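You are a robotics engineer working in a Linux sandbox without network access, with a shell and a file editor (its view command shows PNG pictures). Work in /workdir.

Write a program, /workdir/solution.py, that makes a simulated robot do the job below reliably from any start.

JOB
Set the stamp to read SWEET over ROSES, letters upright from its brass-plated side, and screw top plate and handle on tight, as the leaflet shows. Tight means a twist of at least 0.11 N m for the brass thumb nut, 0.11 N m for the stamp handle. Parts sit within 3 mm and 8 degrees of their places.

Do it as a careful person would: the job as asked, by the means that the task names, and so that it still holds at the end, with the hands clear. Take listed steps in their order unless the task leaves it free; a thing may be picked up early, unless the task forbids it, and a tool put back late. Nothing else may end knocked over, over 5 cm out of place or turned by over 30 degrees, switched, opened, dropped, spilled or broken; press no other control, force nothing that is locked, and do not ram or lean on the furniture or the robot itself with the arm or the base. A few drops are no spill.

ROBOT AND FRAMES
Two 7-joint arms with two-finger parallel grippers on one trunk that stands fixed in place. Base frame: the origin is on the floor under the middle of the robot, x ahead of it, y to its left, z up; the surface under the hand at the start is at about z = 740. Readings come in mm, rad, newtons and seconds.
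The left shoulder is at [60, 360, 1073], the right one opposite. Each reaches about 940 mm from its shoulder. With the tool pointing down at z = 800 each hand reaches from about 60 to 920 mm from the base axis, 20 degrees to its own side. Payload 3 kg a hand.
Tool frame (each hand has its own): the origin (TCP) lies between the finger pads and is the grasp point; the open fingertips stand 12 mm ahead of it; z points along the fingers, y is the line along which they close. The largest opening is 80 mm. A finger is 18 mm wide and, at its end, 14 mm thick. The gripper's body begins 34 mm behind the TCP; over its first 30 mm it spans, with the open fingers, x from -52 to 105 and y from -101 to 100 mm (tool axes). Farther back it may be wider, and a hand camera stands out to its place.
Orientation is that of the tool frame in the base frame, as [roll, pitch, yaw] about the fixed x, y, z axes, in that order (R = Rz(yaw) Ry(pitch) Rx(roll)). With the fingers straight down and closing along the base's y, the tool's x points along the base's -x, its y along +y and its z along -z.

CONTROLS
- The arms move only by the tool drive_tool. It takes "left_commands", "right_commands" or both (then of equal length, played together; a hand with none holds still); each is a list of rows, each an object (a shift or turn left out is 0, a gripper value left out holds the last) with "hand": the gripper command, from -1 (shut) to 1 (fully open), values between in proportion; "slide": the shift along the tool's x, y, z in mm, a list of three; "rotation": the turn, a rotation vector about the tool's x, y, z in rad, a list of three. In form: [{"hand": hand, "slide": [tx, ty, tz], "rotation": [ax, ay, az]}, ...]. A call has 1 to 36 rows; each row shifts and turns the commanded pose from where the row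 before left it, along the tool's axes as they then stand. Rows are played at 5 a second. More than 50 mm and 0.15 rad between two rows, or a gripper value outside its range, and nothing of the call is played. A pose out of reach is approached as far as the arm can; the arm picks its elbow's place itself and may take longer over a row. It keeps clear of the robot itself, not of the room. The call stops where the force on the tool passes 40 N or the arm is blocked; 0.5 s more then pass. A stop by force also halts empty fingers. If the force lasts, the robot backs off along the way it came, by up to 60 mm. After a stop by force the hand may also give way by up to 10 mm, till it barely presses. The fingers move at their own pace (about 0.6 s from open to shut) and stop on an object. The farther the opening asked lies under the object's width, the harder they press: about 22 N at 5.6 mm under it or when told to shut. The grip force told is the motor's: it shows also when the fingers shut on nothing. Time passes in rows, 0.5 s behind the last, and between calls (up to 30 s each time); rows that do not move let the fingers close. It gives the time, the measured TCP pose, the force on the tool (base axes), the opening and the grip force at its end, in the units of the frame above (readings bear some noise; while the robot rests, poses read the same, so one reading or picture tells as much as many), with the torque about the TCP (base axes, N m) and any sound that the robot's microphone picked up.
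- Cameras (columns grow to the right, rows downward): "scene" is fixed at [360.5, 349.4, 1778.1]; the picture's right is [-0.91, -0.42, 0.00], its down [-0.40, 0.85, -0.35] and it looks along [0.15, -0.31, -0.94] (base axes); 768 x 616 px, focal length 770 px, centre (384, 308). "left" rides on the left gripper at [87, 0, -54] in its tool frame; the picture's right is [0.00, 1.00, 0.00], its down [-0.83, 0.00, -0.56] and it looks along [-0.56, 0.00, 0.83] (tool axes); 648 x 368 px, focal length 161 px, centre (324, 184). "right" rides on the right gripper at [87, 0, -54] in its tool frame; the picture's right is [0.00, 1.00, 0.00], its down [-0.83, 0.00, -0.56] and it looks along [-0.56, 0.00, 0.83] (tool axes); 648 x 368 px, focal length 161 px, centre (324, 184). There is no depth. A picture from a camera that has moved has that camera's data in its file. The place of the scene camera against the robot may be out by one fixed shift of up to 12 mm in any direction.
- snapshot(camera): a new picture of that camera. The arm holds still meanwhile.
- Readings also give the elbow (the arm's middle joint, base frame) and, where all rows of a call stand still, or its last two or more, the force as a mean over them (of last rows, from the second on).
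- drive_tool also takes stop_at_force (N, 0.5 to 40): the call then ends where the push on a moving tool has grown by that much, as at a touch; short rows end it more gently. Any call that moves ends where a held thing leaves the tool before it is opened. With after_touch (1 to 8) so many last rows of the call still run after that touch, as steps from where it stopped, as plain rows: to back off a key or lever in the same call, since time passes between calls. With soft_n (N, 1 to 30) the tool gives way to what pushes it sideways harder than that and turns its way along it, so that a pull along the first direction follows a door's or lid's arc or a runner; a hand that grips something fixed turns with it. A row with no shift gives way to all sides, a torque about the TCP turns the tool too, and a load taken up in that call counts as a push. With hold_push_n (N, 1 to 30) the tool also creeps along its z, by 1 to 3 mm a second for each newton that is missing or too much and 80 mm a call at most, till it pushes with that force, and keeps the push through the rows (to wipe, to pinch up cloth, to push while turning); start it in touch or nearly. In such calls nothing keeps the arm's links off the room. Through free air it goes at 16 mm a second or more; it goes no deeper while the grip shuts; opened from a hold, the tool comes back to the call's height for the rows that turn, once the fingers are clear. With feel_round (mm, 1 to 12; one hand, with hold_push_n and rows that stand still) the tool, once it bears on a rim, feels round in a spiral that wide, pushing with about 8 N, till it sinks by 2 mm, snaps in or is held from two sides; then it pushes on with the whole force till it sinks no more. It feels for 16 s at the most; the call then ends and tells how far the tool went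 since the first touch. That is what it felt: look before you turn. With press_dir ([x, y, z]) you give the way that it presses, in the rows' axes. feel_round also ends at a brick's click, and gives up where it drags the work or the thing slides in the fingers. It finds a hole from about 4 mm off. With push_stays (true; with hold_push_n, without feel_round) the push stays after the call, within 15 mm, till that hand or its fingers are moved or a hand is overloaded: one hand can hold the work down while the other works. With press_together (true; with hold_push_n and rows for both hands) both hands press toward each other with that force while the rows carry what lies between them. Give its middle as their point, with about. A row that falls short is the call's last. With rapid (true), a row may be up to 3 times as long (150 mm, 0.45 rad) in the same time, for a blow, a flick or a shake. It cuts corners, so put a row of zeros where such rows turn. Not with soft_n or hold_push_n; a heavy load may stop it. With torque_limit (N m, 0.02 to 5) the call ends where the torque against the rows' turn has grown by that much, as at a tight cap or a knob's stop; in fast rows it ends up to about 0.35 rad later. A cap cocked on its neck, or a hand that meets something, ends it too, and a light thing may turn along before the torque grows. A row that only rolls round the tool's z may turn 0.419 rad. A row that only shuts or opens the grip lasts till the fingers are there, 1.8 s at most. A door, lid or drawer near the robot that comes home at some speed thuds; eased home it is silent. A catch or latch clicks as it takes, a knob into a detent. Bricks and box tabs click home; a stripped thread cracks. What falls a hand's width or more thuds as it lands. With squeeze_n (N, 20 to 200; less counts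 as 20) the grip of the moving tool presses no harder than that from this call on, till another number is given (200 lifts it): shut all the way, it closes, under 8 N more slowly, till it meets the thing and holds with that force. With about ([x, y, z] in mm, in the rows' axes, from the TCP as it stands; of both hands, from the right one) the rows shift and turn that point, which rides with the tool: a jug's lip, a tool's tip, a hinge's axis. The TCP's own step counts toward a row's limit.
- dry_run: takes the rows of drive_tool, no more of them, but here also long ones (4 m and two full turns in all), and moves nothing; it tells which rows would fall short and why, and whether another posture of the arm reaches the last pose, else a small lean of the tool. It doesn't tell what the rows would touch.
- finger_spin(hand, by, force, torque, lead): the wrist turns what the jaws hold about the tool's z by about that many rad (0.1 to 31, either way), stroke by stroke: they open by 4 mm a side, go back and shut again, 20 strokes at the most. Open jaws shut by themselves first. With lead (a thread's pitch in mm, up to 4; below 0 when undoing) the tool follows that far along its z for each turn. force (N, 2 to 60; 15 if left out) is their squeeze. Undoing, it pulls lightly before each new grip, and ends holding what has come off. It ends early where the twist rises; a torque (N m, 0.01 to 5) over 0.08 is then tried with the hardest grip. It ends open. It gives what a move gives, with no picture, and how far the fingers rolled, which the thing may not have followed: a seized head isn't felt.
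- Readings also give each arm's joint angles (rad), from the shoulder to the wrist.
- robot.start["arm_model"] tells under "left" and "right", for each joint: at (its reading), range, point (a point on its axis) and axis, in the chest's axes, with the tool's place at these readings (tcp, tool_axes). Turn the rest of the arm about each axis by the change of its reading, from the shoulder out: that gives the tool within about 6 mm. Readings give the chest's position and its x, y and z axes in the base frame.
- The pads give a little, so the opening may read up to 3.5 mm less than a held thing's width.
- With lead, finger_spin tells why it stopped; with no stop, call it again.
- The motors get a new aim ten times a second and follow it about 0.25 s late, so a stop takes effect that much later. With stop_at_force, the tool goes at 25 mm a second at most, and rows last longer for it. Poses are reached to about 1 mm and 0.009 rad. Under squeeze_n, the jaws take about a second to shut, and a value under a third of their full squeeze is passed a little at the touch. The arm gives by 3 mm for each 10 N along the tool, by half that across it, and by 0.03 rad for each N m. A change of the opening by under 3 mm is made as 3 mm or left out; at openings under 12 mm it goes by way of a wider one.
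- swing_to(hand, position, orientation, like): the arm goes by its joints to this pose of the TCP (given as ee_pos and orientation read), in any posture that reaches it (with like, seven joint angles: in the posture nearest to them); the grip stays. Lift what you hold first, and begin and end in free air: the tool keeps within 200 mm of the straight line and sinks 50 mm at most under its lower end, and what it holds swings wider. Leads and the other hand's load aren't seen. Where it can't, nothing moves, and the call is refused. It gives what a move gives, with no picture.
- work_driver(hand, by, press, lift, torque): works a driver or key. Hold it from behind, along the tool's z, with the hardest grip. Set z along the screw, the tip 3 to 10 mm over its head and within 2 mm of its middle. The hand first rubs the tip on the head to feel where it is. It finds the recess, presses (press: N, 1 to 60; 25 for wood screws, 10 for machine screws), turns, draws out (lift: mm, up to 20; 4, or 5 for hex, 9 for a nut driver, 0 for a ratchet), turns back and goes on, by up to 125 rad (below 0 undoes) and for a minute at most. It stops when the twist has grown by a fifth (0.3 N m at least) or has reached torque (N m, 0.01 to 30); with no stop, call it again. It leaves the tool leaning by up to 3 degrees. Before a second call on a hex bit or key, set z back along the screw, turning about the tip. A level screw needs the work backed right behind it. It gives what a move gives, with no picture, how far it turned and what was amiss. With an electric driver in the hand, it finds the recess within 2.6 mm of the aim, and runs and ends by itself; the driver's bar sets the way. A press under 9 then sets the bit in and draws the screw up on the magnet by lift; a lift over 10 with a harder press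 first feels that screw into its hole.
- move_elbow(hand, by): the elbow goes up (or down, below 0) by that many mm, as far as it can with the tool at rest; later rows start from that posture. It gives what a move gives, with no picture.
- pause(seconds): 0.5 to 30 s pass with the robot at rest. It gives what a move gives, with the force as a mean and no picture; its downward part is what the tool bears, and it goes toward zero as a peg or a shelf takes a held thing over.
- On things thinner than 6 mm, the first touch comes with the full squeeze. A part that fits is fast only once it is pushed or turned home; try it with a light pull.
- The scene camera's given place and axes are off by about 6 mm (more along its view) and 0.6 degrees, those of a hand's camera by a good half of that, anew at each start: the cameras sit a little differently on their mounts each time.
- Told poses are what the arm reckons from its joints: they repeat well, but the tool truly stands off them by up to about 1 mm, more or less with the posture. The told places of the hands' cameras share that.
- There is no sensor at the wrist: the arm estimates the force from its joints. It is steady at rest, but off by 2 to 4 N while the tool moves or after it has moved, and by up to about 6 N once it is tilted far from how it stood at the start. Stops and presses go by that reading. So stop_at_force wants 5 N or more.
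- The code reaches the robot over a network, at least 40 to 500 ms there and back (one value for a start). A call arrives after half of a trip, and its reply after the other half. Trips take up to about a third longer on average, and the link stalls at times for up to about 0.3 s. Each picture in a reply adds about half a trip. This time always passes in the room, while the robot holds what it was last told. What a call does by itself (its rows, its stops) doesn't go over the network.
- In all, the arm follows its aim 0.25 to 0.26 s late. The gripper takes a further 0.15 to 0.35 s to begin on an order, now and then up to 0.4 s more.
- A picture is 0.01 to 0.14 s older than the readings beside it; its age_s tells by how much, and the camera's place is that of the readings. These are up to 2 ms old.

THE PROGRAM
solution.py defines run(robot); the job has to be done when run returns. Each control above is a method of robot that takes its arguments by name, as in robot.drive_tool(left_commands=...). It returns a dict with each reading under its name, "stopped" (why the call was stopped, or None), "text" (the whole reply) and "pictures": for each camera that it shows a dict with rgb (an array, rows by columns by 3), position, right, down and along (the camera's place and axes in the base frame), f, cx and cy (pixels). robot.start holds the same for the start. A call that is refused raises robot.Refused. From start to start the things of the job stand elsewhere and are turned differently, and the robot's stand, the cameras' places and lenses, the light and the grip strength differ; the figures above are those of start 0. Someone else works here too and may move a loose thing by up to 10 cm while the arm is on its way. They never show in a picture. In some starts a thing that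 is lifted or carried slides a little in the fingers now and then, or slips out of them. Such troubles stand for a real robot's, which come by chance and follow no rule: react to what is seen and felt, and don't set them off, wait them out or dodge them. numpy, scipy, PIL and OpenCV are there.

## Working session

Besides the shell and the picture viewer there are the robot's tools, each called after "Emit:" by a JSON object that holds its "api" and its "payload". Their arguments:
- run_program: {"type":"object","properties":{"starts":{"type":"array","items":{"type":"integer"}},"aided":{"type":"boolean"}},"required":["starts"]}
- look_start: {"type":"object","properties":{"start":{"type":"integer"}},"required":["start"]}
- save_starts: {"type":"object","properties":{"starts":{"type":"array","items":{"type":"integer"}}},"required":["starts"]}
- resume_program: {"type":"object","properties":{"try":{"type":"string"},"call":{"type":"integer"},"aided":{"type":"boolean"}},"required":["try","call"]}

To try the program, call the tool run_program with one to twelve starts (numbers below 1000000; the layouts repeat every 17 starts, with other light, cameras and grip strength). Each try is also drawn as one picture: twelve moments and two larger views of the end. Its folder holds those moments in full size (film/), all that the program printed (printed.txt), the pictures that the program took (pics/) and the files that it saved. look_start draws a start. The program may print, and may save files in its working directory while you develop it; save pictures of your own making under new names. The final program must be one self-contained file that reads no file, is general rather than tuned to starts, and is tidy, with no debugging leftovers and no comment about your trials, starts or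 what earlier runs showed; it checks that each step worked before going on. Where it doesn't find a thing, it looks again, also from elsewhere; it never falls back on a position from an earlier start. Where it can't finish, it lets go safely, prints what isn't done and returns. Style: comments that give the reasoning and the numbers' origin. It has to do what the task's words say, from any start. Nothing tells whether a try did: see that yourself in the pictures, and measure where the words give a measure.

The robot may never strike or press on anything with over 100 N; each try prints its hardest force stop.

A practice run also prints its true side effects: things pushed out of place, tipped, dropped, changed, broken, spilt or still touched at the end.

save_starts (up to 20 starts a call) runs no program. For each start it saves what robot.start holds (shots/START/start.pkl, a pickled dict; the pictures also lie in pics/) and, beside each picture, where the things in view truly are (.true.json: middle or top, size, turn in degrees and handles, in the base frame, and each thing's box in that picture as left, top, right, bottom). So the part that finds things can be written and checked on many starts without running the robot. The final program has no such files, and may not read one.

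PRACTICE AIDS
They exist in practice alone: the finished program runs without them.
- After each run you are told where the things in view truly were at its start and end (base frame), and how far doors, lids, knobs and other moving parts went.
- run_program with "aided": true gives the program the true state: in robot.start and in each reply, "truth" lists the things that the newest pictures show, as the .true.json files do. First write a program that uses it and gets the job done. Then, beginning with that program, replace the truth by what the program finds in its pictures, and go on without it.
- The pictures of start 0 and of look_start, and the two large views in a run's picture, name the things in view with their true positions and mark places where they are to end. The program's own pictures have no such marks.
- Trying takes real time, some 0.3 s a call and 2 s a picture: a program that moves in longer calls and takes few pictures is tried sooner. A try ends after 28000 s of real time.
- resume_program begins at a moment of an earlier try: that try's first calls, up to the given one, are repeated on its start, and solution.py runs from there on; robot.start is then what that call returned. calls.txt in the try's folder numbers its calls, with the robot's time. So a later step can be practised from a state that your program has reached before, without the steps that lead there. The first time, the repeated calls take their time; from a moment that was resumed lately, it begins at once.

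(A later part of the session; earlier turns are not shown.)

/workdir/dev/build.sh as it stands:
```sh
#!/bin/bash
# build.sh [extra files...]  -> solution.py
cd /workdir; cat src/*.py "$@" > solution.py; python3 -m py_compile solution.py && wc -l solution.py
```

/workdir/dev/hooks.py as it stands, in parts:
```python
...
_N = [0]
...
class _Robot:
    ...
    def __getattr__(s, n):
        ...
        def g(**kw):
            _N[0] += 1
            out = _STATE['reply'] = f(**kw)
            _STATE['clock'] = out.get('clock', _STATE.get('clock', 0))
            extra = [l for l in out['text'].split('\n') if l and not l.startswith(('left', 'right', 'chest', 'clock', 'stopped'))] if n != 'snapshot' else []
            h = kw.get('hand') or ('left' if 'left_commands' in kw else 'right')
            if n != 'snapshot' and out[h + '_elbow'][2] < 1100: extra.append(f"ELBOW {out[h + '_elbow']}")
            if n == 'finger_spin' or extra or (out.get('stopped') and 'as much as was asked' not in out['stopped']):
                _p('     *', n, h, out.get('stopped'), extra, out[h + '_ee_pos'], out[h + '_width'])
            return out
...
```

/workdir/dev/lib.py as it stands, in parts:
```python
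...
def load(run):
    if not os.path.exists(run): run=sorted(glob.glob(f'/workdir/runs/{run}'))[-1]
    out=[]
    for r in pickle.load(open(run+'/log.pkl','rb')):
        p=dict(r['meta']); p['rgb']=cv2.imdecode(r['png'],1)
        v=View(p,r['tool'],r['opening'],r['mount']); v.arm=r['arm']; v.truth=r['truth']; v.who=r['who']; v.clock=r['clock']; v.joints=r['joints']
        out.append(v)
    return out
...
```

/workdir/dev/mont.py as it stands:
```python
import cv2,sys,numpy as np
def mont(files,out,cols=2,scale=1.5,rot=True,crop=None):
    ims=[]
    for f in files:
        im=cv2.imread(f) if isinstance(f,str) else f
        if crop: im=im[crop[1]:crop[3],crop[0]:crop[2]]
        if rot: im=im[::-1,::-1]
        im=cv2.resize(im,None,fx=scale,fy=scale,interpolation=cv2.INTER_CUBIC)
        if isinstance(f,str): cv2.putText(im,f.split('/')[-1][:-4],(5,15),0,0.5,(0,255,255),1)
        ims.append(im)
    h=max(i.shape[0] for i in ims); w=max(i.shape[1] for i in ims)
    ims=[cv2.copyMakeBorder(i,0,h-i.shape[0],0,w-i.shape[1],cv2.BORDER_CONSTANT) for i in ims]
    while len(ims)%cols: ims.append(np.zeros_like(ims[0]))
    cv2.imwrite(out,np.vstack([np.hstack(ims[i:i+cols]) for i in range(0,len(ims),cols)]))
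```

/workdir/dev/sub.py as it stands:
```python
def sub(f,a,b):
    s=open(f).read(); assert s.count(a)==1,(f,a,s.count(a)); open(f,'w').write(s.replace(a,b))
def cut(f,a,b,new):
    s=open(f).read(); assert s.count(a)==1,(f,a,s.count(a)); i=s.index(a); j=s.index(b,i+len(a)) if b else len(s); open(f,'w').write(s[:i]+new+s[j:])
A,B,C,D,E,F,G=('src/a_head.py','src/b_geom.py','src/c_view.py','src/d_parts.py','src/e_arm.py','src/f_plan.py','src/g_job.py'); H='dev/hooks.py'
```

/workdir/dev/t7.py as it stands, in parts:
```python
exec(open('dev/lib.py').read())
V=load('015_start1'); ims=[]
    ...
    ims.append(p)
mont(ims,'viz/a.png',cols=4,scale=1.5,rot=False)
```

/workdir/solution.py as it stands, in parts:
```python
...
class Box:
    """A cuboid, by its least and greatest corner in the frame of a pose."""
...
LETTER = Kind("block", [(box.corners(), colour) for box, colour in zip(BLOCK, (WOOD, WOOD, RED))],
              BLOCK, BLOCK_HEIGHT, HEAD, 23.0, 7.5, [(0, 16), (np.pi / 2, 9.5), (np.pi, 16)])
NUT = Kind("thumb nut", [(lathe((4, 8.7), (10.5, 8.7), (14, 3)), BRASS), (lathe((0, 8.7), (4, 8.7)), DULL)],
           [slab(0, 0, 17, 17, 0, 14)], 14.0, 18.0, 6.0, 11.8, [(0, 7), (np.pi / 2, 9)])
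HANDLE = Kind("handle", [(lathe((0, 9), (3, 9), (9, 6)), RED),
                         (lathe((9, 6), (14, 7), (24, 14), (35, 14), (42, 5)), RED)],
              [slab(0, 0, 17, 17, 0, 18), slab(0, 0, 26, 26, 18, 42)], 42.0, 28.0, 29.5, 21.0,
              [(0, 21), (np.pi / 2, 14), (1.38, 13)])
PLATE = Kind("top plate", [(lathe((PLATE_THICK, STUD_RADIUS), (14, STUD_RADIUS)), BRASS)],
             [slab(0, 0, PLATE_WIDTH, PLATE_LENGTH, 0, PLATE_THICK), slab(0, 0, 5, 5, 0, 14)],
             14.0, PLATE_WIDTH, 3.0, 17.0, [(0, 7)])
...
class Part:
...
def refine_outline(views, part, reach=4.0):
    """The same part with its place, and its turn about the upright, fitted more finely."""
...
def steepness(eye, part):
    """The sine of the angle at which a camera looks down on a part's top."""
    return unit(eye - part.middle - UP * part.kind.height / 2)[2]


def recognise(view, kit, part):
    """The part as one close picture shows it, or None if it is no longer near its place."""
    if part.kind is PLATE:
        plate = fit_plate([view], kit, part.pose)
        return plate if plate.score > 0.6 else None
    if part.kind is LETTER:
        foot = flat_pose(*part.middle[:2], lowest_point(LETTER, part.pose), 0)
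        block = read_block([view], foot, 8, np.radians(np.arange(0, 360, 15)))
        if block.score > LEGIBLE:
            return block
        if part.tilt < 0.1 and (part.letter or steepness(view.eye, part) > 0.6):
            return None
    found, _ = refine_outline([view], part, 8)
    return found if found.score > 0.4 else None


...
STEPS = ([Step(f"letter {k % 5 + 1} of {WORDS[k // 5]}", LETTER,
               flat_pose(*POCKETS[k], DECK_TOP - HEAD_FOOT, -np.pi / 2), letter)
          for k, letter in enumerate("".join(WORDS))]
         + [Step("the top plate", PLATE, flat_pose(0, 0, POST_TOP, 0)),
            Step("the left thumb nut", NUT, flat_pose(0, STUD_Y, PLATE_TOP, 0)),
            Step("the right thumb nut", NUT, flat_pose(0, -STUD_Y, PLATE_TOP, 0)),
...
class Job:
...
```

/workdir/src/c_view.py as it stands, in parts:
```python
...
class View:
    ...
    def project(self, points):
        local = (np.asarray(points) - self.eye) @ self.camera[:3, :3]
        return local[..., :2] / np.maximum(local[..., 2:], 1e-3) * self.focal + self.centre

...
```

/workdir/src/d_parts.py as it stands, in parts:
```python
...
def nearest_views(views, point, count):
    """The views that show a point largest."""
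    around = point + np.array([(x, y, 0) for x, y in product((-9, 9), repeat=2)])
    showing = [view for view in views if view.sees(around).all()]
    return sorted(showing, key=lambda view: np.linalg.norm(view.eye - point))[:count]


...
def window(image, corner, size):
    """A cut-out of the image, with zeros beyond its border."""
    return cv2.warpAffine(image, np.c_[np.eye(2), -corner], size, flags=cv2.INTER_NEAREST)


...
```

```bash
cd /workdir && cat > dev/p1.py <<'E'
exec(open('dev/sub.py').read())
sub(D,'''        if part.tilt < 0.1 and (part.letter or steepness(view.eye, part) > 0.6):
            return None
    found, _ = refine_outline([view], part, 8)
''','''        if part.tilt < 0.1 and steepness(view.eye, part) > 0.6:     # its face would have shown
            return None
    found, _ = refine_outline([view], part, 8)
    found.letter = part.letter
''')
E
python3 dev/p1.py; cat > dev/res.py <<'E'
# res.py RUN CALL : builds solution.py that resumes with the job state of the last step start <= CALL
import sys,pickle,base64,os
run,call=sys.argv[1],int(sys.argv[2]); J=pickle.load(open(f'runs/{run}/jobs.pkl','rb')); k=max(c for c in J if c<=call)
open('/tmp/res.py','w').write(f'''
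_J = _pickle.loads(__import__("base64").b64decode({base64.b64encode(pickle.dumps(J[k]))!r}))
_init0, _survey0 = Job.__init__, Job.survey
def _init(j, robot):
    _init0(j, robot); _N[0] = {k}
    j.kit, j.holder, j.heaps, j.leaflet = _J["kit"], _J["holder"], _J["heaps"], [Box(*b) for b in _J["leaflet"]]
    j.loose = [Part({{k.name: k for k in (LETTER, NUT, HANDLE, PLATE)}}[n], p, 1, l) for n, p, l in _J["loose"]]; j.done = STEPS[:_J["done"]]
    for a, m, z in zip(j.arms, _J["mounts"], _J["zeros"]): a.mount, a.zero, a.first_posture = m, z, [0.049, -0.583, 0.021, 2.618, 0.014, 1.107, 0.061]
def _skip(j, *a): Job.survey = _survey0
Job.__init__, Job.survey = _init, _skip
_start0 = _Robot.__init__
def _start(s, r):
    _start0(s, r); s.start = dict(r.start)
    for h in ("left", "right"): s.start.update({{k: v for k, v in r.drive_tool(**{{h + "_commands": [{{}}]}}).items() if k.startswith(h)}})
_Robot.__init__ = _start
''')
os.system('dev/build.sh dev/hooks.py /tmp/res.py '+' '.join(sys.argv[3:])); print('resume at',k)
E
dev/build.sh dev/hooks.py
```

```text
1796 solution.py
```

Emit:
{"api": "run_program", "payload": {"starts": [6,8,9,10,11,12,13,14,15,16], "aided": true}}

```text
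start 6: the program ran to its end; ended at 297 s after 167 calls; force stops 0; side effects: none; picture: runs/018_start6/film.png
truly, at the start (base frame, mm): letter block middle [591.0, -89.0, 765.0], turned 97.0 degrees; letter block middle [682.0, 375.0, 765.0], turned -45.0 degrees; letter block middle [839.0, 56.0, 765.0], turned 5.0 degrees; letter block middle [723.0, 411.0, 765.0], turned -119.0 degrees; letter block middle [730.0, 503.0, 756.0], turned -87.0 degrees; letter block middle [836.0, -11.0, 765.0], turned 4.0 degrees; letter block middle [544.0, 38.0, 756.0], turned -28.0 degrees; letter block middle [662.0, 243.0, 765.0], turned 63.0 degrees; letter block middle [840.0, -130.0, 765.0], turned -151.0 degrees; letter block middle [545.0, 301.0, 749.0], turned -170.0 degrees; clear top plate middle [647.0, 140.0, 764.0], turned -90.0 degrees; brass thumb nut middle [621.0, 421.0, 756.0], turned 126.0 degrees; brass thumb nut middle [684.0, 316.0, 756.0], turned 149.0 degrees; stamp handle middle [665.0, 24.0, 763.0], turned 93.0 degrees; stamp project board middle [717.0, 140.0, 748.0], turned -90.0 degrees; stamp holder middle [772.0, 140.0, 773.0], turned -90.0 degrees
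truly, at the end (base frame, mm): letter block middle [591.0, -89.0, 765.0], turned 97.0 degrees; letter block middle [682.0, 375.0, 765.0], turned -45.0 degrees; letter block middle [839.0, 56.0, 765.0], turned 5.0 degrees; letter block middle [723.0, 411.0, 765.0], turned -119.0 degrees; letter block middle [730.0, 503.0, 756.0], turned -87.0 degrees; letter block middle [836.0, -11.0, 765.0], turned 4.0 degrees; letter block middle [544.0, 38.0, 756.0], turned -28.0 degrees; letter block middle [662.0, 243.0, 765.0], turned 63.0 degrees; letter block middle [840.0, -130.0, 765.0], turned -151.0 degrees; letter block middle [545.0, 301.0, 749.0], turned -170.0 degrees; clear top plate middle [647.0, 140.0, 764.0], turned -90.0 degrees; brass thumb nut middle [621.0, 421.0, 756.0], turned 126.0 degrees; brass thumb nut middle [684.0, 316.0, 756.0], turned 149.0 degrees; stamp handle middle [665.0, 24.0, 763.0], turned 93.0 degrees
At letter 1 of SWEET: the right arm fell short.
At letter 1 of SWEET: the right arm fell short.
At letter 1 of SWEET: the right arm fell short.
At letter 1 of SWEET: the right arm fell short.
At letter 1 of SWEET: the right arm fell short.
At letter 1 of SWEET: the right arm fell short.
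Not done: letter 1 of SWEET, letter 2 of SWEET, letter 3 of SWEET, letter 4 of SWEET, letter 5 of SWEET, letter 1 of ROSES, letter 2 of ROSES, letter 3 of ROSES, letter 4 of ROSES, letter 5 of ROSES, the top plate, the left thumb nut, the right thumb nut, the handle.

start 8: the program ran to its end; ended at 789 s after 574 calls; force stops 0; side effects: none; picture: runs/018_start8/film.png
truly, at the start (base frame, mm): letter block middle [548.0, -262.0, 765.0], turned -40.0 degrees; letter block middle [585.0, 107.0, 765.0], turned 149.0 degrees; letter block middle [783.0, -300.0, 765.0], turned 150.0 degrees; letter block middle [647.0, 353.0, 756.0], turned -162.0 degrees; letter block middle [556.0, 258.0, 765.0], turned -168.0 degrees; letter block middle [817.0, -198.0, 756.0], turned 28.0 degrees; letter block middle [779.0, -125.0, 765.0], turned -108.0 degrees; letter block middle [602.0, 204.0, 765.0], turned 171.0 degrees; letter block middle [698.0, -296.0, 765.0], turned 107.0 degrees; letter block middle [593.0, 241.0, 765.0], turned 124.0 degrees; clear top plate middle [597.0, -10.0, 764.0], turned -90.0 degrees; brass thumb nut middle [787.0, 165.0, 756.0], turned 114.0 degrees; brass thumb nut middle [539.0, -128.0, 756.0], turned 57.0 degrees; stamp handle middle [496.0, 117.0, 753.0], turned -171.0 degrees; stamp project board middle [667.0, -10.0, 748.0], turned -90.0 degrees; stamp holder middle [722.0, -10.0, 773.0], turned -90.0 degrees
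truly, at the end (base frame, mm): letter block middle [548.0, -262.0, 765.0], turned -40.0 degrees; letter block middle [739.0, 12.0, 767.0], turned -91.0 degrees; letter block middle [738.0, -10.0, 767.0], turned -90.0 degrees; letter block middle [647.0, 353.0, 756.0], turned -162.0 degrees; letter block middle [738.0, -55.0, 767.0], turned -90.0 degrees; letter block middle [381.0, 161.0, 756.0], turned 180.0 degrees; letter block middle [779.0, -125.0, 765.0], turned -108.0 degrees; letter block middle [739.0, 33.0, 767.0], turned -90.0 degrees; letter block middle [738.0, -33.0, 767.0], turned -90.0 degrees; letter block middle [593.0, 241.0, 765.0], turned 124.0 degrees; clear top plate middle [597.0, -10.0, 764.0], turned -90.0 degrees; brass thumb nut middle [787.0, 165.0, 756.0], turned 114.0 degrees; brass thumb nut middle [539.0, -128.0, 756.0], turned 57.0 degrees; stamp handle middle [496.0, 117.0, 753.0], turned -171.0 degrees
At letter 1 of ROSES: the block did not enter.
At letter 1 of ROSES: its part was not found.
At letter 1 of ROSES: its part was not found.
At letter 1 of ROSES: its part was not found.
At letter 1 of ROSES: its part was not found.
At letter 1 of ROSES: its part was not found.
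Not done: letter 1 of ROSES, letter 2 of ROSES, letter 3 of ROSES, letter 4 of ROSES, letter 5 of ROSES, the top plate, the left thumb nut, the right thumb nut, the handle.

start 9: the program ran to its end; ended at 1261 s after 528 calls; force stops 0; side effects: none; picture: runs/018_start9/film.png
truly, at the start (base frame, mm): letter block middle [908.0, -245.0, 756.0], turned 20.0 degrees; letter block middle [609.0, 335.0, 749.0], turned 150.0 degrees; letter block middle [776.0, -301.0, 765.0], turned -32.0 degrees; letter block middle [632.0, 187.0, 765.0], turned 75.0 degrees; letter block middle [778.0, 264.0, 765.0], turned -24.0 degrees; letter block middle [502.0, -230.0, 756.0], turned 25.0 degrees; letter block middle [640.0, -128.0, 765.0], turned -116.0 degrees; letter block middle [744.0, -116.0, 765.0], turned 0.0 degrees; letter block middle [783.0, -86.0, 765.0], turned 99.0 degrees; letter block middle [694.0, 259.0, 765.0], turned -172.0 degrees; clear top plate middle [622.0, 20.0, 762.0], turned 89.0 degrees; brass thumb nut middle [635.0, 270.0, 756.0], turned -174.0 degrees; brass thumb nut middle [787.0, 102.0, 756.0], turned 47.0 degrees; stamp handle middle [579.0, -239.0, 763.0], turned -159.0 degrees; stamp holder middle [722.0, -10.0, 773.0], turned -90.0 degrees; stamp project board middle [667.0, -10.0, 748.0], turned -90.0 degrees
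truly, at the end (base frame, mm): letter block middle [706.0, -54.0, 767.0], turned -89.0 degrees; letter block middle [739.0, 12.0, 767.0], turned -89.0 degrees; letter block middle [740.0, -10.0, 767.0], turned -89.0 degrees; letter block middle [706.0, -32.0, 767.0], turned -89.0 degrees; letter block middle [740.0, -53.0, 767.0], turned -90.0 degrees; letter block middle [705.0, 34.0, 767.0], turned -89.0 degrees; letter block middle [705.0, 13.0, 767.0], turned -89.0 degrees; letter block middle [706.0, -9.0, 767.0], turned -89.0 degrees; letter block middle [740.0, -31.0, 767.0], turned -90.0 degrees; letter block middle [739.0, 35.0, 767.0], turned -89.0 degrees; clear top plate middle [721.0, -9.0, 790.0], turned 91.0 degrees; brass thumb nut middle [722.0, 57.0, 796.0], turned 180.0 degrees; brass thumb nut middle [723.0, -77.0, 796.0], turned -54.0 degrees; stamp handle middle [721.0, -9.0, 810.0], turned -105.0 degrees
The stamp is set and screwed tight.

start 10: the program ran to its end; ended at 1494 s after 606 calls; force stops 0; side effects: none; picture: runs/018_start10/film.png
truly, at the start (base frame, mm): letter block middle [741.0, -239.0, 765.0], turned 40.0 degrees; letter block middle [653.0, 209.0, 765.0], turned -13.0 degrees; letter block middle [467.0, -203.0, 749.0], turned 34.0 degrees; letter block middle [555.0, 202.0, 765.0], turned -68.0 degrees; letter block middle [709.0, 302.0, 756.0], turned 174.0 degrees; letter block middle [459.0, -296.0, 749.0], turned 157.0 degrees; letter block middle [599.0, -151.0, 765.0], turned -1.0 degrees; letter block middle [506.0, 109.0, 765.0], turned 166.0 degrees; letter block middle [597.0, -196.0, 765.0], turned 54.0 degrees; letter block middle [619.0, 44.0, 765.0], turned -107.0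 degrees; clear top plate middle [547.0, -60.0, 764.0], turned -90.0 degrees; brass thumb nut middle [609.0, 225.0, 756.0], turned -107.0 degrees; brass thumb nut middle [450.0, -135.0, 747.0], turned 99.0 degrees; stamp handle middle [408.0, 71.0, 753.0], turned -7.0 degrees; floral cloth middle [744.0, -575.0, 766.0], its own corners [[788.0, -619.0, 740.0], [697.0, -713.0, 758.0], [613.0, -495.0, 740.0], [759.0, -393.0, 740.0]], 29% lying open; stamp holder middle [672.0, -60.0, 773.0], turned -90.0 degrees
truly, at the end (base frame, mm): letter block middle [656.0, -103.0, 767.0], turned -90.0 degrees; letter block middle [689.0, -37.0, 767.0], turned -90.0 degrees; letter block middle [656.0, -81.0, 767.0], turned -89.0 degrees; letter block middle [689.0, -59.0, 767.0], turned -89.0 degrees; letter block middle [690.0, -103.0, 767.0], turned -89.0 degrees; letter block middle [655.0, -15.0, 767.0], turned -90.0 degrees; letter block middle [655.0, -37.0, 767.0], turned -90.0 degrees; letter block middle [688.0, -15.0, 767.0], turned -90.0 degrees; letter block middle [689.0, -81.0, 767.0], turned -89.0 degrees; letter block middle [655.0, -59.0, 767.0], turned -90.0 degrees; clear top plate middle [671.0, -59.0, 790.0], turned -90.0 degrees; brass thumb nut middle [672.0, 8.0, 796.0], turned -120.0 degrees; brass thumb nut middle [672.0, -126.0, 796.0], turned -165.0 degrees; stamp handle middle [671.0, -59.0, 810.0], turned -45.0 degrees; floral cloth middle [744.0, -575.0, 766.0], its own corners [[788.0, -619.0, 740.0], [697.0, -713.0, 758.0], [613.0, -495.0, 740.0], [759.0, -393.0, 740.0]], 29% lying open
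The stamp is set and screwed tight.

start 11: the program ran to its end; ended at 1242 s after 487 calls; force stops 0; side effects: none; picture: runs/018_start11/film.png
truly, at the start (base frame, mm): letter block middle [662.0, -292.0, 765.0], turned -82.0 degrees; letter block middle [619.0, 241.0, 765.0], turned 159.0 degrees; letter block middle [564.0, -272.0, 765.0], turned -170.0 degrees; letter block middle [658.0, -90.0, 765.0], turned 62.0 degrees; letter block middle [597.0, 179.0, 765.0], turned 108.0 degrees; letter block middle [733.0, -307.0, 765.0], turned -173.0 degrees; letter block middle [774.0, 123.0, 765.0], turned -55.0 degrees; letter block middle [595.0, 99.0, 765.0], turned -74.0 degrees; letter block middle [576.0, -128.0, 765.0], turned -75.0 degrees; letter block middle [540.0, 117.0, 765.0], turned -120.0 degrees; clear top plate middle [597.0, -10.0, 764.0], turned -90.0 degrees; brass thumb nut middle [647.0, 281.0, 756.0], turned 112.0 degrees; brass thumb nut middle [583.0, 248.0, 756.0], turned 97.0 degrees; stamp handle middle [622.0, -219.0, 763.0], turned 4.0 degrees; stamp project board middle [667.0, -10.0, 748.0], turned -90.0 degrees; stamp holder middle [722.0, -10.0, 773.0], turned -90.0 degrees
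truly, at the end (base frame, mm): letter block middle [705.0, -54.0, 767.0], turned -90.0 degrees; letter block middle [738.0, 12.0, 767.0], turned -90.0 degrees; letter block middle [704.0, -32.0, 767.0], turned -90.0 degrees; letter block middle [738.0, -32.0, 767.0], turned -90.0 degrees; letter block middle [739.0, -54.0, 767.0], turned -90.0 degrees; letter block middle [704.0, 34.0, 767.0], turned -90.0 degrees; letter block middle [705.0, 12.0, 767.0], turned -90.0 degrees; letter block middle [738.0, 34.0, 767.0], turned -90.0 degrees; letter block middle [738.0, -10.0, 767.0], turned -90.0 degrees; letter block middle [705.0, -10.0, 767.0], turned -90.0 degrees; clear top plate middle [722.0, -9.0, 790.0], turned -90.0 degrees; brass thumb nut middle [722.0, 57.0, 796.0], turned 100.0 degrees; brass thumb nut middle [721.0, -77.0, 796.0], turned 57.0 degrees; stamp handle middle [722.0, -9.0, 810.0], turned 44.0 degrees
The stamp is set and screwed tight.

start 12: the program ran to its end; ended at 1566 s after 624 calls; force stops 0; side effects: none; picture: runs/018_start12/film.png
truly, at the start (base frame, mm): letter block middle [575.0, -190.0, 765.0], turned -66.0 degrees; letter block middle [740.0, 295.0, 765.0], turned -114.0 degrees; letter block middle [607.0, -17.0, 765.0], turned 10.0 degrees; letter block middle [561.0, 279.0, 765.0], turned -153.0 degrees; letter block middle [515.0, 384.0, 765.0], turned 105.0 degrees; letter block middle [585.0, -120.0, 765.0], turned -35.0 degrees; letter block middle [453.0, 13.0, 749.0], turned -101.0 degrees; letter block middle [643.0, 360.0, 765.0], turned -54.0 degrees; letter block middle [540.0, -29.0, 765.0], turned -89.0 degrees; letter block middle [698.0, 382.0, 765.0], turned -167.0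 degrees; clear top plate middle [547.0, 90.0, 764.0], turned -90.0 degrees; brass thumb nut middle [465.0, 189.0, 747.0], turned -98.0 degrees; brass thumb nut middle [604.0, 421.0, 747.0], turned -76.0 degrees; stamp handle middle [535.0, -89.0, 763.0], turned 104.0 degrees; stamp holder middle [672.0, 90.0, 773.0], turned -90.0 degrees; stamp project board middle [617.0, 90.0, 748.0], turned -90.0 degrees
truly, at the end (base frame, mm): letter block middle [656.0, 46.0, 767.0], turned -90.0 degrees; letter block middle [690.0, 112.0, 767.0], turned -90.0 degrees; letter block middle [690.0, 69.0, 767.0], turned -90.0 degrees; letter block middle [656.0, 68.0, 767.0], turned -90.0 degrees; letter block middle [690.0, 47.0, 767.0], turned -90.0 degrees; letter block middle [655.0, 134.0, 767.0], turned -89.0 degrees; letter block middle [656.0, 112.0, 767.0], turned -90.0 degrees; letter block middle [689.0, 134.0, 767.0], turned -90.0 degrees; letter block middle [690.0, 90.0, 767.0], turned -89.0 degrees; letter block middle [656.0, 90.0, 767.0], turned -90.0 degrees; clear top plate middle [672.0, 90.0, 790.0], turned -90.0 degrees; brass thumb nut middle [673.0, 23.0, 796.0], turned 150.0 degrees; brass thumb nut middle [672.0, 157.0, 796.0], turned -60.0 degrees; stamp handle middle [672.0, 90.0, 810.0], turned 45.0 degrees; floral cloth middle [744.0, -425.0, 766.0], its own corners [[787.0, -470.0, 740.0], [697.0, -564.0, 758.0], [612.0, -345.0, 740.0], [759.0, -243.0, 740.0]], 29% lying open
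At letter 2 of ROSES: the block has slid in the fingers.
The stamp is set and screwed tight.

start 13: the program ran to its end; ended at 800 s after 570 calls; force stops 0; side effects: none; picture: runs/018_start13/film.png
truly, at the start (base frame, mm): letter block middle [736.0, -122.0, 765.0], turned -70.0 degrees; letter block middle [587.0, 331.0, 765.0], turned 142.0 degrees; letter block middle [549.0, -64.0, 765.0], turned -89.0 degrees; letter block middle [598.0, -44.0, 765.0], turned -164.0 degrees; letter block middle [475.0, 212.0, 756.0], turned -55.0 degrees; letter block middle [514.0, -91.0, 765.0], turned -11.0 degrees; letter block middle [811.0, -159.0, 756.0], turned 33.0 degrees; letter block middle [564.0, 383.0, 765.0], turned 162.0 degrees; letter block middle [493.0, -129.0, 765.0], turned 130.0 degrees; letter block middle [687.0, 460.0, 756.0], turned -136.0 degrees; clear top plate middle [547.0, 90.0, 764.0], turned -90.0 degrees; brass thumb nut middle [516.0, 201.0, 756.0], turned 170.0 degrees; brass thumb nut middle [558.0, -30.0, 756.0], turned 165.0 degrees; stamp handle middle [619.0, -195.0, 763.0], turned 15.0 degrees; stamp project board middle [617.0, 90.0, 748.0], turned -90.0 degrees; stamp holder middle [672.0, 90.0, 773.0], turned -90.0 degrees
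truly, at the end (base frame, mm): letter block middle [654.0, 89.0, 767.0], turned -89.0 degrees; letter block middle [688.0, 111.0, 767.0], turned -90.0 degrees; letter block middle [654.0, 68.0, 767.0], turned -91.0 degrees; letter block middle [688.0, 90.0, 767.0], turned -89.0 degrees; letter block middle [688.0, 45.0, 767.0], turned -90.0 degrees; letter block middle [654.0, 134.0, 767.0], turned -90.0 degrees; letter block middle [654.0, 112.0, 767.0], turned -90.0 degrees; letter block middle [688.0, 133.0, 767.0], turned -90.0 degrees; letter block middle [688.0, 67.0, 767.0], turned -90.0 degrees; letter block middle [667.0, 211.0, 772.0], turned -104.0 degrees; clear top plate middle [547.0, 90.0, 764.0], turned -90.0 degrees; brass thumb nut middle [516.0, 201.0, 756.0], turned 169.0 degrees; brass thumb nut middle [558.0, -30.0, 756.0], turned 165.0 degrees; stamp handle middle [619.0, -195.0, 763.0], turned 15.0 degrees; floral cloth middle [744.0, -425.0, 766.0], its own corners [[787.0, -470.0, 740.0], [697.0, -564.0, 758.0], [612.0, -345.0, 740.0], [759.0, -243.0, 740.0]], 29% lying open
At letter 4 of SWEET: the block has slid in the fingers.
At letter 3 of ROSES: the left arm was stopped: stopped in row 9 (left hand): the held thing left the tool; the commanded pose is now the measured one.
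At letter 5 of ROSES: its part was not found.
At letter 5 of ROSES: its part was not found.
At letter 5 of ROSES: its part was not found.
At letter 5 of ROSES: its part was not found.
Not done: letter 5 of ROSES, the top plate, the left thumb nut, the right thumb nut, the handle.

start 14: the program ran to its end; ended at 492 s after 340 calls; force stops 0; side effects: none; picture: runs/018_start14/film.png
truly, at the start (base frame, mm): letter block middle [790.0, -282.0, 756.0], turned 70.0 degrees; letter block middle [508.0, 156.0, 765.0], turned 152.0 degrees; letter block middle [508.0, -154.0, 765.0], turned 176.0 degrees; letter block middle [581.0, 276.0, 765.0], turned 104.0 degrees; letter block middle [491.0, 105.0, 765.0], turned 117.0 degrees; letter block middle [629.0, -306.0, 765.0], turned 122.0 degrees; letter block middle [708.0, -299.0, 765.0], turned -44.0 degrees; letter block middle [634.0, 277.0, 765.0], turned -103.0 degrees; letter block middle [398.0, -102.0, 756.0], turned 150.0 degrees; letter block middle [736.0, 125.0, 765.0], turned -16.0 degrees; clear top plate middle [547.0, -10.0, 764.0], turned -90.0 degrees; brass thumb nut middle [726.0, 219.0, 756.0], turned 64.0 degrees; brass thumb nut middle [749.0, 305.0, 747.0], turned 13.0 degrees; stamp handle middle [455.0, -176.0, 753.0], turned -130.0 degrees; floral cloth middle [744.0, -525.0, 766.0], its own corners [[788.0, -569.0, 740.0], [697.0, -663.0, 758.0], [612.0, -445.0, 740.0], [759.0, -343.0, 740.0]], 29% lying open; stamp holder middle [672.0, -10.0, 773.0], turned -90.0 degrees
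truly, at the end (base frame, mm): letter block middle [790.0, -282.0, 756.0], turned 70.0 degrees; letter block middle [527.0, 141.0, 765.0], turned 164.0 degrees; letter block middle [508.0, -154.0, 765.0], turned 176.0 degrees; letter block middle [581.0, 276.0, 765.0], turned 104.0 degrees; letter block middle [491.0, 105.0, 765.0], turned 117.0 degrees; letter block middle [629.0, -306.0, 765.0], turned 122.0 degrees; letter block middle [708.0, -299.0, 765.0], turned -44.0 degrees; letter block middle [634.0, 277.0, 765.0], turned -103.0 degrees; letter block middle [398.0, -102.0, 756.0], turned 150.0 degrees; letter block middle [690.0, 35.0, 767.0], turned -90.0 degrees; clear top plate middle [547.0, -10.0, 764.0], turned -90.0 degrees; brass thumb nut middle [726.0, 219.0, 756.0], turned 64.0 degrees; brass thumb nut middle [749.0, 305.0, 747.0], turned 13.0 degrees; stamp handle middle [455.0, -176.0, 753.0], turned -130.0 degrees; floral cloth middle [744.0, -525.0, 766.0], its own corners [[788.0, -569.0, 740.0], [697.0, -663.0, 758.0], [612.0, -445.0, 740.0], [759.0, -343.0, 740.0]], 29% lying open
At letter 2 of SWEET: the right arm was stopped: stopped in row 4 (right hand): the held thing left the tool; the commanded pose is now the measured one.
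At letter 2 of SWEET: its part was not found.
At letter 2 of SWEET: its part was not found.
At letter 2 of SWEET: its part was not found.
At letter 2 of SWEET: its part was not found.
At letter 2 of SWEET: its part was not found.
Not done: letter 2 of SWEET, letter 3 of SWEET, letter 4 of SWEET, letter 5 of SWEET, letter 1 of ROSES, letter 2 of ROSES, letter 3 of ROSES, letter 4 of ROSES, letter 5 of ROSES, the top plate, the left thumb nut, the right thumb nut, the handle.

start 15: the program ran to its end; ended at 304 s after 166 calls; force stops 0; side effects: none; picture: runs/018_start15/film.png
truly, at the start (base frame, mm): letter block middle [686.0, -69.0, 765.0], turned -120.0 degrees; letter block middle [826.0, 274.0, 765.0], turned -90.0 degrees; letter block middle [519.0, -54.0, 756.0], turned 116.0 degrees; letter block middle [569.0, 142.0, 756.0], turned 105.0 degrees; letter block middle [777.0, 317.0, 765.0], turned -35.0 degrees; letter block middle [629.0, -214.0, 765.0], turned -76.0 degrees; letter block middle [696.0, -149.0, 765.0], turned 165.0 degrees; letter block middle [612.0, 293.0, 765.0], turned 101.0 degrees; letter block middle [686.0, -218.0, 765.0], turned 15.0 degrees; letter block middle [649.0, 226.0, 765.0], turned 35.0 degrees; clear top plate middle [647.0, 40.0, 764.0], turned -90.0 degrees; brass thumb nut middle [525.0, -105.0, 747.0], turned -8.0 degrees; brass thumb nut middle [707.0, 372.0, 747.0], turned 15.0 degrees; stamp handle middle [604.0, -143.0, 763.0], turned 135.0 degrees; stamp project board middle [717.0, 40.0, 748.0], turned -90.0 degrees; stamp holder middle [772.0, 40.0, 773.0], turned -90.0 degrees
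truly, at the end (base frame, mm): letter block middle [686.0, -69.0, 765.0], turned -120.0 degrees; letter block middle [826.0, 274.0, 765.0], turned -90.0 degrees; letter block middle [519.0, -54.0, 756.0], turned 116.0 degrees; letter block middle [569.0, 142.0, 756.0], turned 105.0 degrees; letter block middle [777.0, 317.0, 765.0], turned -35.0 degrees; letter block middle [629.0, -214.0, 765.0], turned -76.0 degrees; letter block middle [696.0, -149.0, 765.0], turned 165.0 degrees; letter block middle [612.0, 293.0, 765.0], turned 101.0 degrees; letter block middle [686.0, -218.0, 765.0], turned 15.0 degrees; letter block middle [649.0, 226.0, 765.0], turned 35.0 degrees; clear top plate middle [647.0, 40.0, 764.0], turned -90.0 degrees; brass thumb nut middle [525.0, -105.0, 747.0], turned -8.0 degrees; brass thumb nut middle [707.0, 372.0, 747.0], turned 15.0 degrees; stamp handle middle [604.0, -143.0, 763.0], turned 135.0 degrees
At letter 1 of SWEET: the right arm fell short.
At letter 1 of SWEET: the right arm fell short.
At letter 1 of SWEET: the right arm fell short.
At letter 1 of SWEET: the right arm fell short.
At letter 1 of SWEET: the right arm fell short.
At letter 1 of SWEET: the right arm fell short.
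Not done: letter 1 of SWEET, letter 2 of SWEET, letter 3 of SWEET, letter 4 of SWEET, letter 5 of SWEET, letter 1 of ROSES, letter 2 of ROSES, letter 3 of ROSES, letter 4 of ROSES, letter 5 of ROSES, the top plate, the left thumb nut, the right thumb nut, the handle.

start 16: the program ran to its end; ended at 1640 s after 897 calls; force stops 1, the hardest at 40 N; side effects: none; picture: runs/018_start16/film.png
truly, at the start (base frame, mm): letter block middle [781.0, -116.0, 765.0], turned -14.0 degrees; letter block middle [646.0, 221.0, 765.0], turned 1.0 degrees; letter block middle [626.0, -124.0, 765.0], turned 1.0 degrees; letter block middle [639.0, 306.0, 765.0], turned 36.0 degrees; letter block middle [770.0, 364.0, 765.0], turned 78.0 degrees; letter block middle [785.0, -156.0, 765.0], turned -162.0 degrees; letter block middle [619.0, -254.0, 756.0], turned 19.0 degrees; letter block middle [739.0, 450.0, 756.0], turned 9.0 degrees; letter block middle [599.0, -198.0, 765.0], turned 97.0 degrees; letter block middle [551.0, 312.0, 765.0], turned -155.0 degrees; clear top plate middle [597.0, 90.0, 764.0], turned -90.0 degrees; brass thumb nut middle [558.0, 235.0, 756.0], turned -113.0 degrees; brass thumb nut middle [678.0, 364.0, 756.0], turned -72.0 degrees; stamp handle middle [558.0, -64.0, 763.0], turned -19.0 degrees; stamp project board middle [667.0, 90.0, 748.0], turned -90.0 degrees; stamp holder middle [722.0, 90.0, 773.0], turned -90.0 degrees
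truly, at the end (base frame, mm): letter block middle [706.0, 46.0, 767.0], turned -90.0 degrees; letter block middle [740.0, 112.0, 767.0], turned -90.0 degrees; letter block middle [740.0, 67.0, 767.0], turned -90.0 degrees; letter block middle [739.0, 89.0, 767.0], turned -90.0 degrees; letter block middle [740.0, 46.0, 767.0], turned -90.0 degrees; letter block middle [705.0, 134.0, 767.0], turned -90.0 degrees; letter block middle [706.0, 112.0, 767.0], turned -90.0 degrees; letter block middle [739.0, 134.0, 767.0], turned -91.0 degrees; letter block middle [706.0, 68.0, 767.0], turned -90.0 degrees; letter block middle [706.0, 90.0, 767.0], turned -90.0 degrees; clear top plate middle [722.0, 91.0, 790.0], turned -90.0 degrees; brass thumb nut middle [723.0, 157.0, 796.0], turned -122.0 degrees; brass thumb nut middle [722.0, 23.0, 796.0], turned -50.0 degrees; stamp handle middle [722.0, 91.0, 810.0], turned -16.0 degrees
At letter 1 of SWEET: the block has slid in the fingers.
At letter 2 of ROSES: the right arm was stopped: stopped in row 5 (right hand): the held thing left the tool; the commanded pose is now the measured one.
At letter 3 of ROSES: the block is not where it was.
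At the top plate: the left arm was stopped: stopped in row 4 (left hand): the held thing left the tool; the commanded pose is now the measured one.
Putting the part back: the left arm was stopped: stopped in row 3 (left hand): the force on the tool passed its limit at 40 N (the readings are from after the stop); the commanded pose is now the measured one.
At the right thumb nut: the thumb nut did not enter.
The stamp is set and screwed tight.
```

```bash
cd /workdir; c(){ grep -m1 -B$2 -A$3 "$4" runs/018_start$1/trace.txt | cut -c1-${5:-170}; echo; }; c 6 5 0 "fell short"; c 15 4 0 "fell short"; echo 8; grep -A14 "==  letter 1 of ROSES" runs/018_start8/trace.txt | head -15 | cut -c1-170;  c 8 3 3 "did not enter" 330; echo 13; c 13 5 1 "has slid";  c 13 5 1 "MISHAP.*left the tool" 330; echo 14;  c 14 5 2 "MISHAP.*left the tool" 330
```

```text
[  9   23.0]     gap left -1.4
[ 32   62.1]      * drive_tool right None ['ELBOW [333.0, -180.9, 1073.0]'] [735.7, 80.8, 856.3] 0.0
[ 33   63.1]      * drive_tool right None ['ELBOW [333.1, -180.9, 1070.0]'] [736.2, 81.2, 856.5] 0.0
[ 33   63.1] !!! MISHAP in cross the right arm fell short

[  9   18.7]     gap left 0.3
[ 32   57.2]      * drive_tool right None ['ELBOW [346.0, -201.0, 1067.9]'] [764.6, 33.7, 844.3] 0.0
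[ 33   58.3]      * drive_tool right None ['ELBOW [345.1, -201.2, 1057.0]'] [764.4, 34.3, 844.4] 0.0
[ 33   58.3] !!! MISHAP in cross the right arm fell short

8
[204  294.8] ==  letter 1 of ROSES R
[204  294.8]   plan SHIFT R [ 816. -197.  756.] tilt 0.0 right cost 0.9 [ 0.49 -0.12] > [ 3.14 -0.12] [381. 160.] 37.0
[207  298.8]   recog #37 ('R', 0.9, array([ 0.11, -0.4 ,  0.  ])) dz -0.30 T:block [ 0.51 -0.89  0.  ] tilt 0
[212  306.0]   picked w 18.3 miss [-0.33 -0.22 -0.35]
[216  315.6]     touch in put_down [0.08 0.1  8.31] [-0.1, -0.9, 2.9]
[218  318.6]   plan seat R [380. 160. 756.] tilt 0.0 right cost 1.2 [0.01 0.  ] > [1.57 0.  ] [704.  34.] 37.0
[222  325.9]   recog #38 ('R', 0.92, array([1.6, 0.5, 0. ])) dz 1.65 T:block [-1.38 -0.55  0.  ] tilt 0
[227  333.2]   picked w 18.0 miss [-0.38 -0.05  0.16]
[230  337.5]   holder #39 [720.75  -9.24] -0.4 [-0.77 -0.98] -1.5 dz 0.03
[230  337.5]   face aim 0.77 tool-frame shift [-1.7  1.2  0. ] T:block [ 1.25 -3.69  1.93] tilt 1
[232  341.7]     peck [0. 0.] -> [ 0.15  0.42 14.38] True [0.3, 0.2, 1.4]
[235  344.9]     peck [ 0.  -0.3] -> [ 0.35 -0.28 14.28] True [0.3, 0.7, 2.1]
[241  350.9]     peck [-0.45 -0.3 ] -> [-0.35 -0.18 14.08] True [-0.1, 0.7, 1.8]
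[247  356.9]     peck [-0.6   0.45] -> [-0.25  0.82 13.98] True [-1.6, 0.7, 2.2]
[250  360.6]     peck [0.75 0.45] -> [ 0.75  0.82 14.18] True [-0.4, -0.6, 1.3]
[330  445.7]     peck [ 0.6  -0.75] -> [ 1.15 -0.68 14.38] True [-0.4, 0.4, 1.2]
[334  450.2]     peck [ 0.45 -0.75] -> [ 1.35 -0.58 14.28] True [1.0, 1.0, 0.4]
[339  455.1]     peck [ 0.45 -0.75] -> [ 0.85 -0.88 14.28] True [1.2, 0.6, 2.4]
[340  455.9] !!! MISHAP in insert the block did not enter
[345  465.5]     touch in put_down [0.72 0.75 8.35] [0.1, 0.4, 1.3]
[391  526.7] survey [721.39  -9.48 740.  ] ['handl~1.4[496 117]', 'thumb[787 166]', 'S[593 242]', 'E[646 354]', 'O[ 778 -125]', 'S[ 548 -261]', 'thumb[ 539 -127]', 'top p[597  -9]'] [array([-0.33,  1.23,  2.61]), array([ 0.8 , -7.03,  3.72])]
[391  526.7] ==  letter 1 of ROSES R

13
[146  211.2]   recog #31 ('E', 0.94, array([-1.27,  0.27,  0.  ])) dz -0.23 T:block [ 1.47 -0.03  0.  ] tilt 0
[151  218.1]   picked w 18.3 miss [-0.03 -0.07 -0.23]
[154  223.4]   holder #32 [670.81  89.8 ] -1.3 [-0.67 -0.38] 0.5 dz 0.18
[154  223.4]   face aim 0.82 tool-frame shift [ 3.9 -0.3 -0. ] T:block [ 3.03  0.31 -2.31] tilt 1
[159  229.3]     peck [0. 0.] -> [ 0.78 -0.01 18.11] True [-0.7, -0.1, -1.4]
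[159  229.3] !!! MISHAP in insert the block has slid in the fingers
[163  238.0]     touch in put_down [-0.13  0.57  9.47] [-0.6, -1.1, 0.8]

[331  475.7] ==  letter 3 of ROSES S
[331  475.7]   plan seat S [686. 460. 756.] tilt 0.0 left cost 1.0 [-0.8  0. ] > [0. 0.] [654.  89.] 37.0
[335  483.4]   recog #65 ('S', 0.92, array([-0.99,  1.13,  0.  ])) dz -0.75 T:block [ 2.2  -0.91  0.  ] tilt 0
[340  490.4]   picked w 18.3 miss [-0.28  0.01  0.25]
[342  494.1]      * drive_tool left stopped in row 9 (left hand): the held thing left the tool; the commanded pose is now the measured one [] [660.0, 149.5, 841.5] 0.0
[342  494.1] !!! MISHAP in cross the left arm was stopped: stopped in row 9 (left hand): the held thing left the tool; the commanded pose is now the measured one
[385  544.3] survey [671.49  89.79 740.  ] ['thumb[515 201]', 'handl~1.6[ 619 -195]', 'S[ 736 -123]', 'thumb[557 -30]', 'E[548 -64]', 'top p[547  90]'] [array([-0.45,  1.08,  6.15]), array([ 0.62, -1.75, -5.57])]

14
[ 87  134.7] ==  letter 2 of SWEET W
[ 87  134.7]   plan seat W [509. 156. 765.] tilt 0.0 right cost 1.2 [1.11 0.  ] > [-3.14  0.  ] [690.  13.] 37.0
[ 91  144.0]   recog #25 ('W', 0.92, array([-0.61,  0.35,  0.  ])) dz -0.36 T:block [-0.25 -0.66  0.  ] tilt 0
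[ 94  149.5]   picked w 18.2 miss [-0.21  0.17 -0.16]
[ 96  152.0]      * drive_tool right stopped in row 4 (right hand): the held thing left the tool; the commanded pose is now the measured one [] [545.4, 127.6, 843.6] 0.0
[ 96  152.0] !!! MISHAP in cross the right arm was stopped: stopped in row 4 (right hand): the held thing left the tool; the commanded pose is now the measured one
[140  205.3] survey [672.63  -9.24 740.  ] ['thumb[727 220]', 'thumb[748 305]', 'E[582 277]', 'T[492 106]', 'handl~1.4[ 455 -175]', 'O[ 708 -298]', 'block[ 791 -282]', 'E[ 509 -153]', 'R[ 630 -305]', 'E[ 399 -101]', 'top p[548  -9]'] [array([-0.55,  1.93, -1.35]), array([-0.59, -2.31,  4.22])]
[140  205.3] ==  letter 2 of SWEET W
```

```bash
cd /workdir; c(){ grep -m1 -B$2 -A$3 "$4" runs/018_start$1/trace.txt | cut -c1-${5:-170}; echo; }; c 12 5 0 "has slid"; c 16 5 0 "has slid"; grep -A12 -m1 "==  the top plate" runs/018_start16/trace.txt | cut -c1-250;  grep -A12 -m1 "==  the right thumb" runs/018_start16/trace.txt | cut -c1-170; cat runs/01[68]_start*/trace.txt | grep "face aim" | sed 's/.*face aim//' | awk '{gsub(/[\[\]]/," "); print $1,$4,$5,$7,$8,$9,$10,$12}' | awk '$1<0.65 || $2>2.5 || $2<-2.5 || $8>1'
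```

```text
[225  343.4]   plan seat O [ 402. -280.  756.] tilt 0.0 left cost 1.0 [-1.57  0.  ] > [-1.57  0.  ] [656. 110.] 37.0
[229  346.2]   recog #42 ('O', 0.94, array([-0.5, -0.7,  0. ])) dz 0.00 T:block [0.34 1.13 0.  ] tilt 0
[234  353.0]   picked w 18.1 miss [-0.03  0.36 -0.2 ]
[237  357.4]   holder #43 [672.39  89.29] 0.7 [ 0.54 -0.53] -1.1 dz 0.80
[237  357.4]   face aim 0.73 tool-frame shift [ 4.6  0.2 -0. ] T:block [-0.18 -2.57 -3.2 ] tilt 0
[237  357.4] !!! MISHAP in aim the block has slid in the fingers

[ 56   78.0]   plan seat S [738. 450. 756.] tilt 0.0 left cost 1.0 [0.17 0.  ] > [-1.57  0.  ] [739. 133.] 37.0
[ 60   95.2]   recog #22 ('S', 0.9, array([ 0.33, -0.42,  0.  ])) dz 0.02 T:block [0.35 0.27 0.  ] tilt 0
[ 63  100.7]   picked w 18.3 miss [-0.06  0.02 -0.18]
[ 66  105.1]   holder #23 [721.47  89.67] 0.4 [-0.05  0.02] 1.1 dz 0.13
[ 66  105.1]   face aim 0.71 tool-frame shift [ 4.1 -0.8  0. ] T:block [ 1.17 -3.91 -3.73] tilt 1
[ 66  105.1] !!! MISHAP in aim the block has slid in the fingers

[480  698.6] ==  the top plate 
[480  698.6]   plan seat None [597.  90. 764.] tilt 0.0 left cost 1.0 [-1.57  0.  ] > [-1.57  0.  ] [721.  90.] 76.0
[484  706.7]   recog #118 (None, 0.82, array([-0.46,  0.57,  0.  ])) dz -0.15 T:plate [ 0.49 -0.19  0.  ] tilt 0
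[488  712.8]   picked w 57.5 miss [-0.31  0.31 -0.15]
[489  714.1]      * drive_tool left stopped in row 4 (left hand): the held thing left the tool; the commanded pose is now the measured one [] [596.1, 90.2, 841.5] 40.0
[489  714.1] !!! MISHAP in cross the left arm was stopped: stopped in row 4 (left hand): the held thing left the tool; the commanded pose is now the measured one
[491  716.3]      * drive_tool left stopped in row 3 (left hand): the force on the tool passed its limit at 40 N (the readings are from after the stop); the commanded pose is now the measured one ['stops so far: 1, the hardest at 40 N'] [596.8, 90.3,
[491  716.3] !!! MISHAP in cross the left arm was stopped: stopped in row 3 (left hand): the force on the tool passed its limit at 40 N (the readings are from after the stop); the commanded pose is now the measured one
[492  717.7]      * drive_tool left None ['stops so far: 1, the hardest at 40 N'] [596.7, 90.5, 783.2] 36.0
[493  718.7]      * drive_tool right None ['stops so far: 1, the hardest at 40 N'] [377.6, -478.9, 999.5] 50.1
[494  719.9]      * drive_tool left None ['stops so far: 1, the hardest at 40 N'] [596.3, 89.7, 842.3] 36.0
[495  722.9]      * drive_tool left None ['stops so far: 1, the hardest at 40 N'] [523.4, 379.8, 902.0] 80.0
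[497  724.7]      * drive_tool left None ['stops so far: 1, the hardest at 40 N'] [521.6, 179.8, 899.1] 80.0
[605 1029.2] ==  the right thumb nut 
[605 1029.2]   plan seat None [677. 364. 756.] tilt 0.0 left cost 2.0 [-1.57  0.  ] > [-1.05  0.  ] [721.  24.] 36.0
[606 1030.2]      * drive_tool left None ['stops so far: 1, the hardest at 40 N'] [720.6, 157.8, 841.7] 0.0
[607 1032.0]      * drive_tool left None ['stops so far: 1, the hardest at 40 N'] [677.5, 364.4, 842.5] 46.1
[608 1033.0]      * drive_tool left None ['stops so far: 1, the hardest at 40 N'] [677.4, 363.5, 814.3] 46.1
[609 1033.0]   recog #143 (None, np.float32(0.69), array([0.38, 1.38, 0.  ])) dz -0.20 T:b nut [ 0.13 -1.36  0.  ] tilt 0
[610 1034.5]      * drive_tool left None ['stops so far: 1, the hardest at 40 N'] [677.5, 365.0, 814.0] 36.1
[611 1037.3]      * drive_tool left None ['stops so far: 1, the hardest at 40 N'] [678.6, 365.2, 763.2] 36.1
[612 1038.1]      * drive_tool left None ['stops so far: 1, the hardest at 40 N'] [677.6, 365.7, 763.1] 36.1
[613 1039.2]      * drive_tool left None ['stops so far: 1, the hardest at 40 N'] [677.6, 365.5, 763.5] 16.6
[613 1039.2]   picked w 16.6 miss [-0.14  0.27 -0.4 ]
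[614 1040.6]      * drive_tool left None ['stops so far: 1, the hardest at 40 N'] [677.3, 365.3, 843.0] 16.6
[615 1043.4]      * drive_tool left None ['stops so far: 1, the hardest at 40 N'] [721.8, 24.4, 841.8] 16.6
0.64 2. -0.4 T:block 0.91 0.32 -0.14 1
0.8 -2.8 -1.1 T:block -2.27 0.6 0.49 1
0.53 2.1 -0.3 T:block -1.06 -0.57 -0.34 1
0.78 -2.6 -0.2 T:block 0.16 2.09 0.48 1
0.81 4.3 1. T:block -0.26 -3.75 -2.66 0
0.85 -0.2 -0.5 T:block -0.52 0.24 0.31 2
0.64 3.6 0.3 T:block -1.59 0.04 -2.4 1
0.8 -2. 0.4 T:block -1.87 -0.85 0.05 4
0.76 -2.3 0.1 T:block -1.43 0.44 0.8 2
0.94 1.3 -0.7 T:block -0.72 1.61 -0.6 2
0.73 4.6 0.2 T:block -0.18 -2.57 -3.2 0
0.82 3.9 -0.3 T:block 3.03 0.31 -2.31 1
0.71 4.1 -0.8 T:block 1.17 -3.91 -3.73 1
0.63 0.68 0.7 T:block 0.31 0.85 -0.48 0
0.74 -3. 0.2 T:block -0.08 -1.56 0.71 2
```

```bash
cd /workdir && export OMP_NUM_THREADS=1 OPENBLAS_NUM_THREADS=1; sed -i "s/'chest', 'clock', 'stopped'))\]/'chest', 'clock', 'stopped', 'stops so far'))]/" dev/hooks.py; awk '/==  the right thumb/{f=1} f&&/peck|did not/' runs/018_start16/trace.txt | cut -c1-100 | awk 'NR<6||NR>24' ; cat > dev/t8.py <<'E'
exec(open('dev/lib.py').read())
ims=[]
def near(run,c,lo,n=3,half=45):
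    V=load(run)[lo:lo+20]
    for v in nearest_views(V,np.array(c,float),n):
        p=v.project(np.array(c,float)); im=window(v.rgb,(p-half).astype(int),(2*half,2*half))
        ims.append(cv2.resize(im[::-1,::-1,::-1],None,fx=3.5,fy=3.5,interpolation=cv2.INTER_CUBIC))
    print(run,[ (t['centre'],t['tilt']) for t in V[-1].truth+V[0].truth if 'tilt' in t and np.linalg.norm(np.subtract(t['centre'],c))<9][:1],len(nearest_views(V,np.array(c,float),9)))
near('018_start8',(381,161,756),40,2); near('018_start13',(667,211,772),66,4); near('018_start14',(527,141,765),26,4)
cv2.imwrite('viz/a.png',np.vstack([np.hstack(ims[k:k+5]) for k in (0,5)]))
E
python3 dev/t8.py
```

```text
[621 1049.3]     peck [0. 0.] -> [ 0.41 -0.36  7.49] True [-0.9, -0.1, 1.7]
[624 1052.7]     peck [-0.6  0.3] -> [-0.19 -0.36  7.39] True [-0.8, -1.2, 0.8]
[630 1058.2]     peck [0.   1.05] -> [0.11 0.34 7.19] True [-1.4, -1.1, 0.2]
[634 1062.1]     peck [-1.35  0.3 ] -> [-1.29 -0.46  8.09] True [2.0, -0.8, 0.0]
[638 1066.6]     peck [-0.45  1.35] -> [0.61 0.64 7.99] True [0.5, -1.8, -1.2]
[745 1166.8]     peck [1.5 3.3] -> [ 1.71  2.94 10.09] True [-0.6, -1.9, -0.2]
[746 1167.5] !!! MISHAP in insert the thumb nut did not enter
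[811 1252.8]     peck [0. 0.] -> [0.13 0.3  5.01] True [1.1, -1.2, 1.7]
[875 1509.2]     peck [0. 0.] -> [ 0.52 -0.09  3.03] True [-0.1, -1.2, 0.8]
018_start8 [([381.0, 161.0, 756.0], 0)] 1
018_start13 [([667.0, 211.0, 772.0], 0)] 9
018_start14 [([527.0, 141.0, 765.0], 0)] 9Traceback (most recent call last):
  File "/workdir/dev/t8.py", line 10, in <module>
    cv2.imwrite('viz/a.png',np.vstack([np.hstack(ims[k:k+5]) for k in (0,5)]))
                            ~~~~~~~~~^^^^^^^^^^^^^^^^^^^^^^^^^^^^^^^^^^^^^^^^
    return _nx.concatenate(arrs, 0, dtype=dtype, casting=casting)
           ~~~~~~~~~~~~~~~^^^^^^^^^^^^^^^^^^^^^^^^^^^^^^^^^^^^^^^
ValueError: all the input array dimensions except for the concatenation axis must match exactly, but along dimension 1, the array at index 0 has size 1575 and the array at index 1 has size 1260
```

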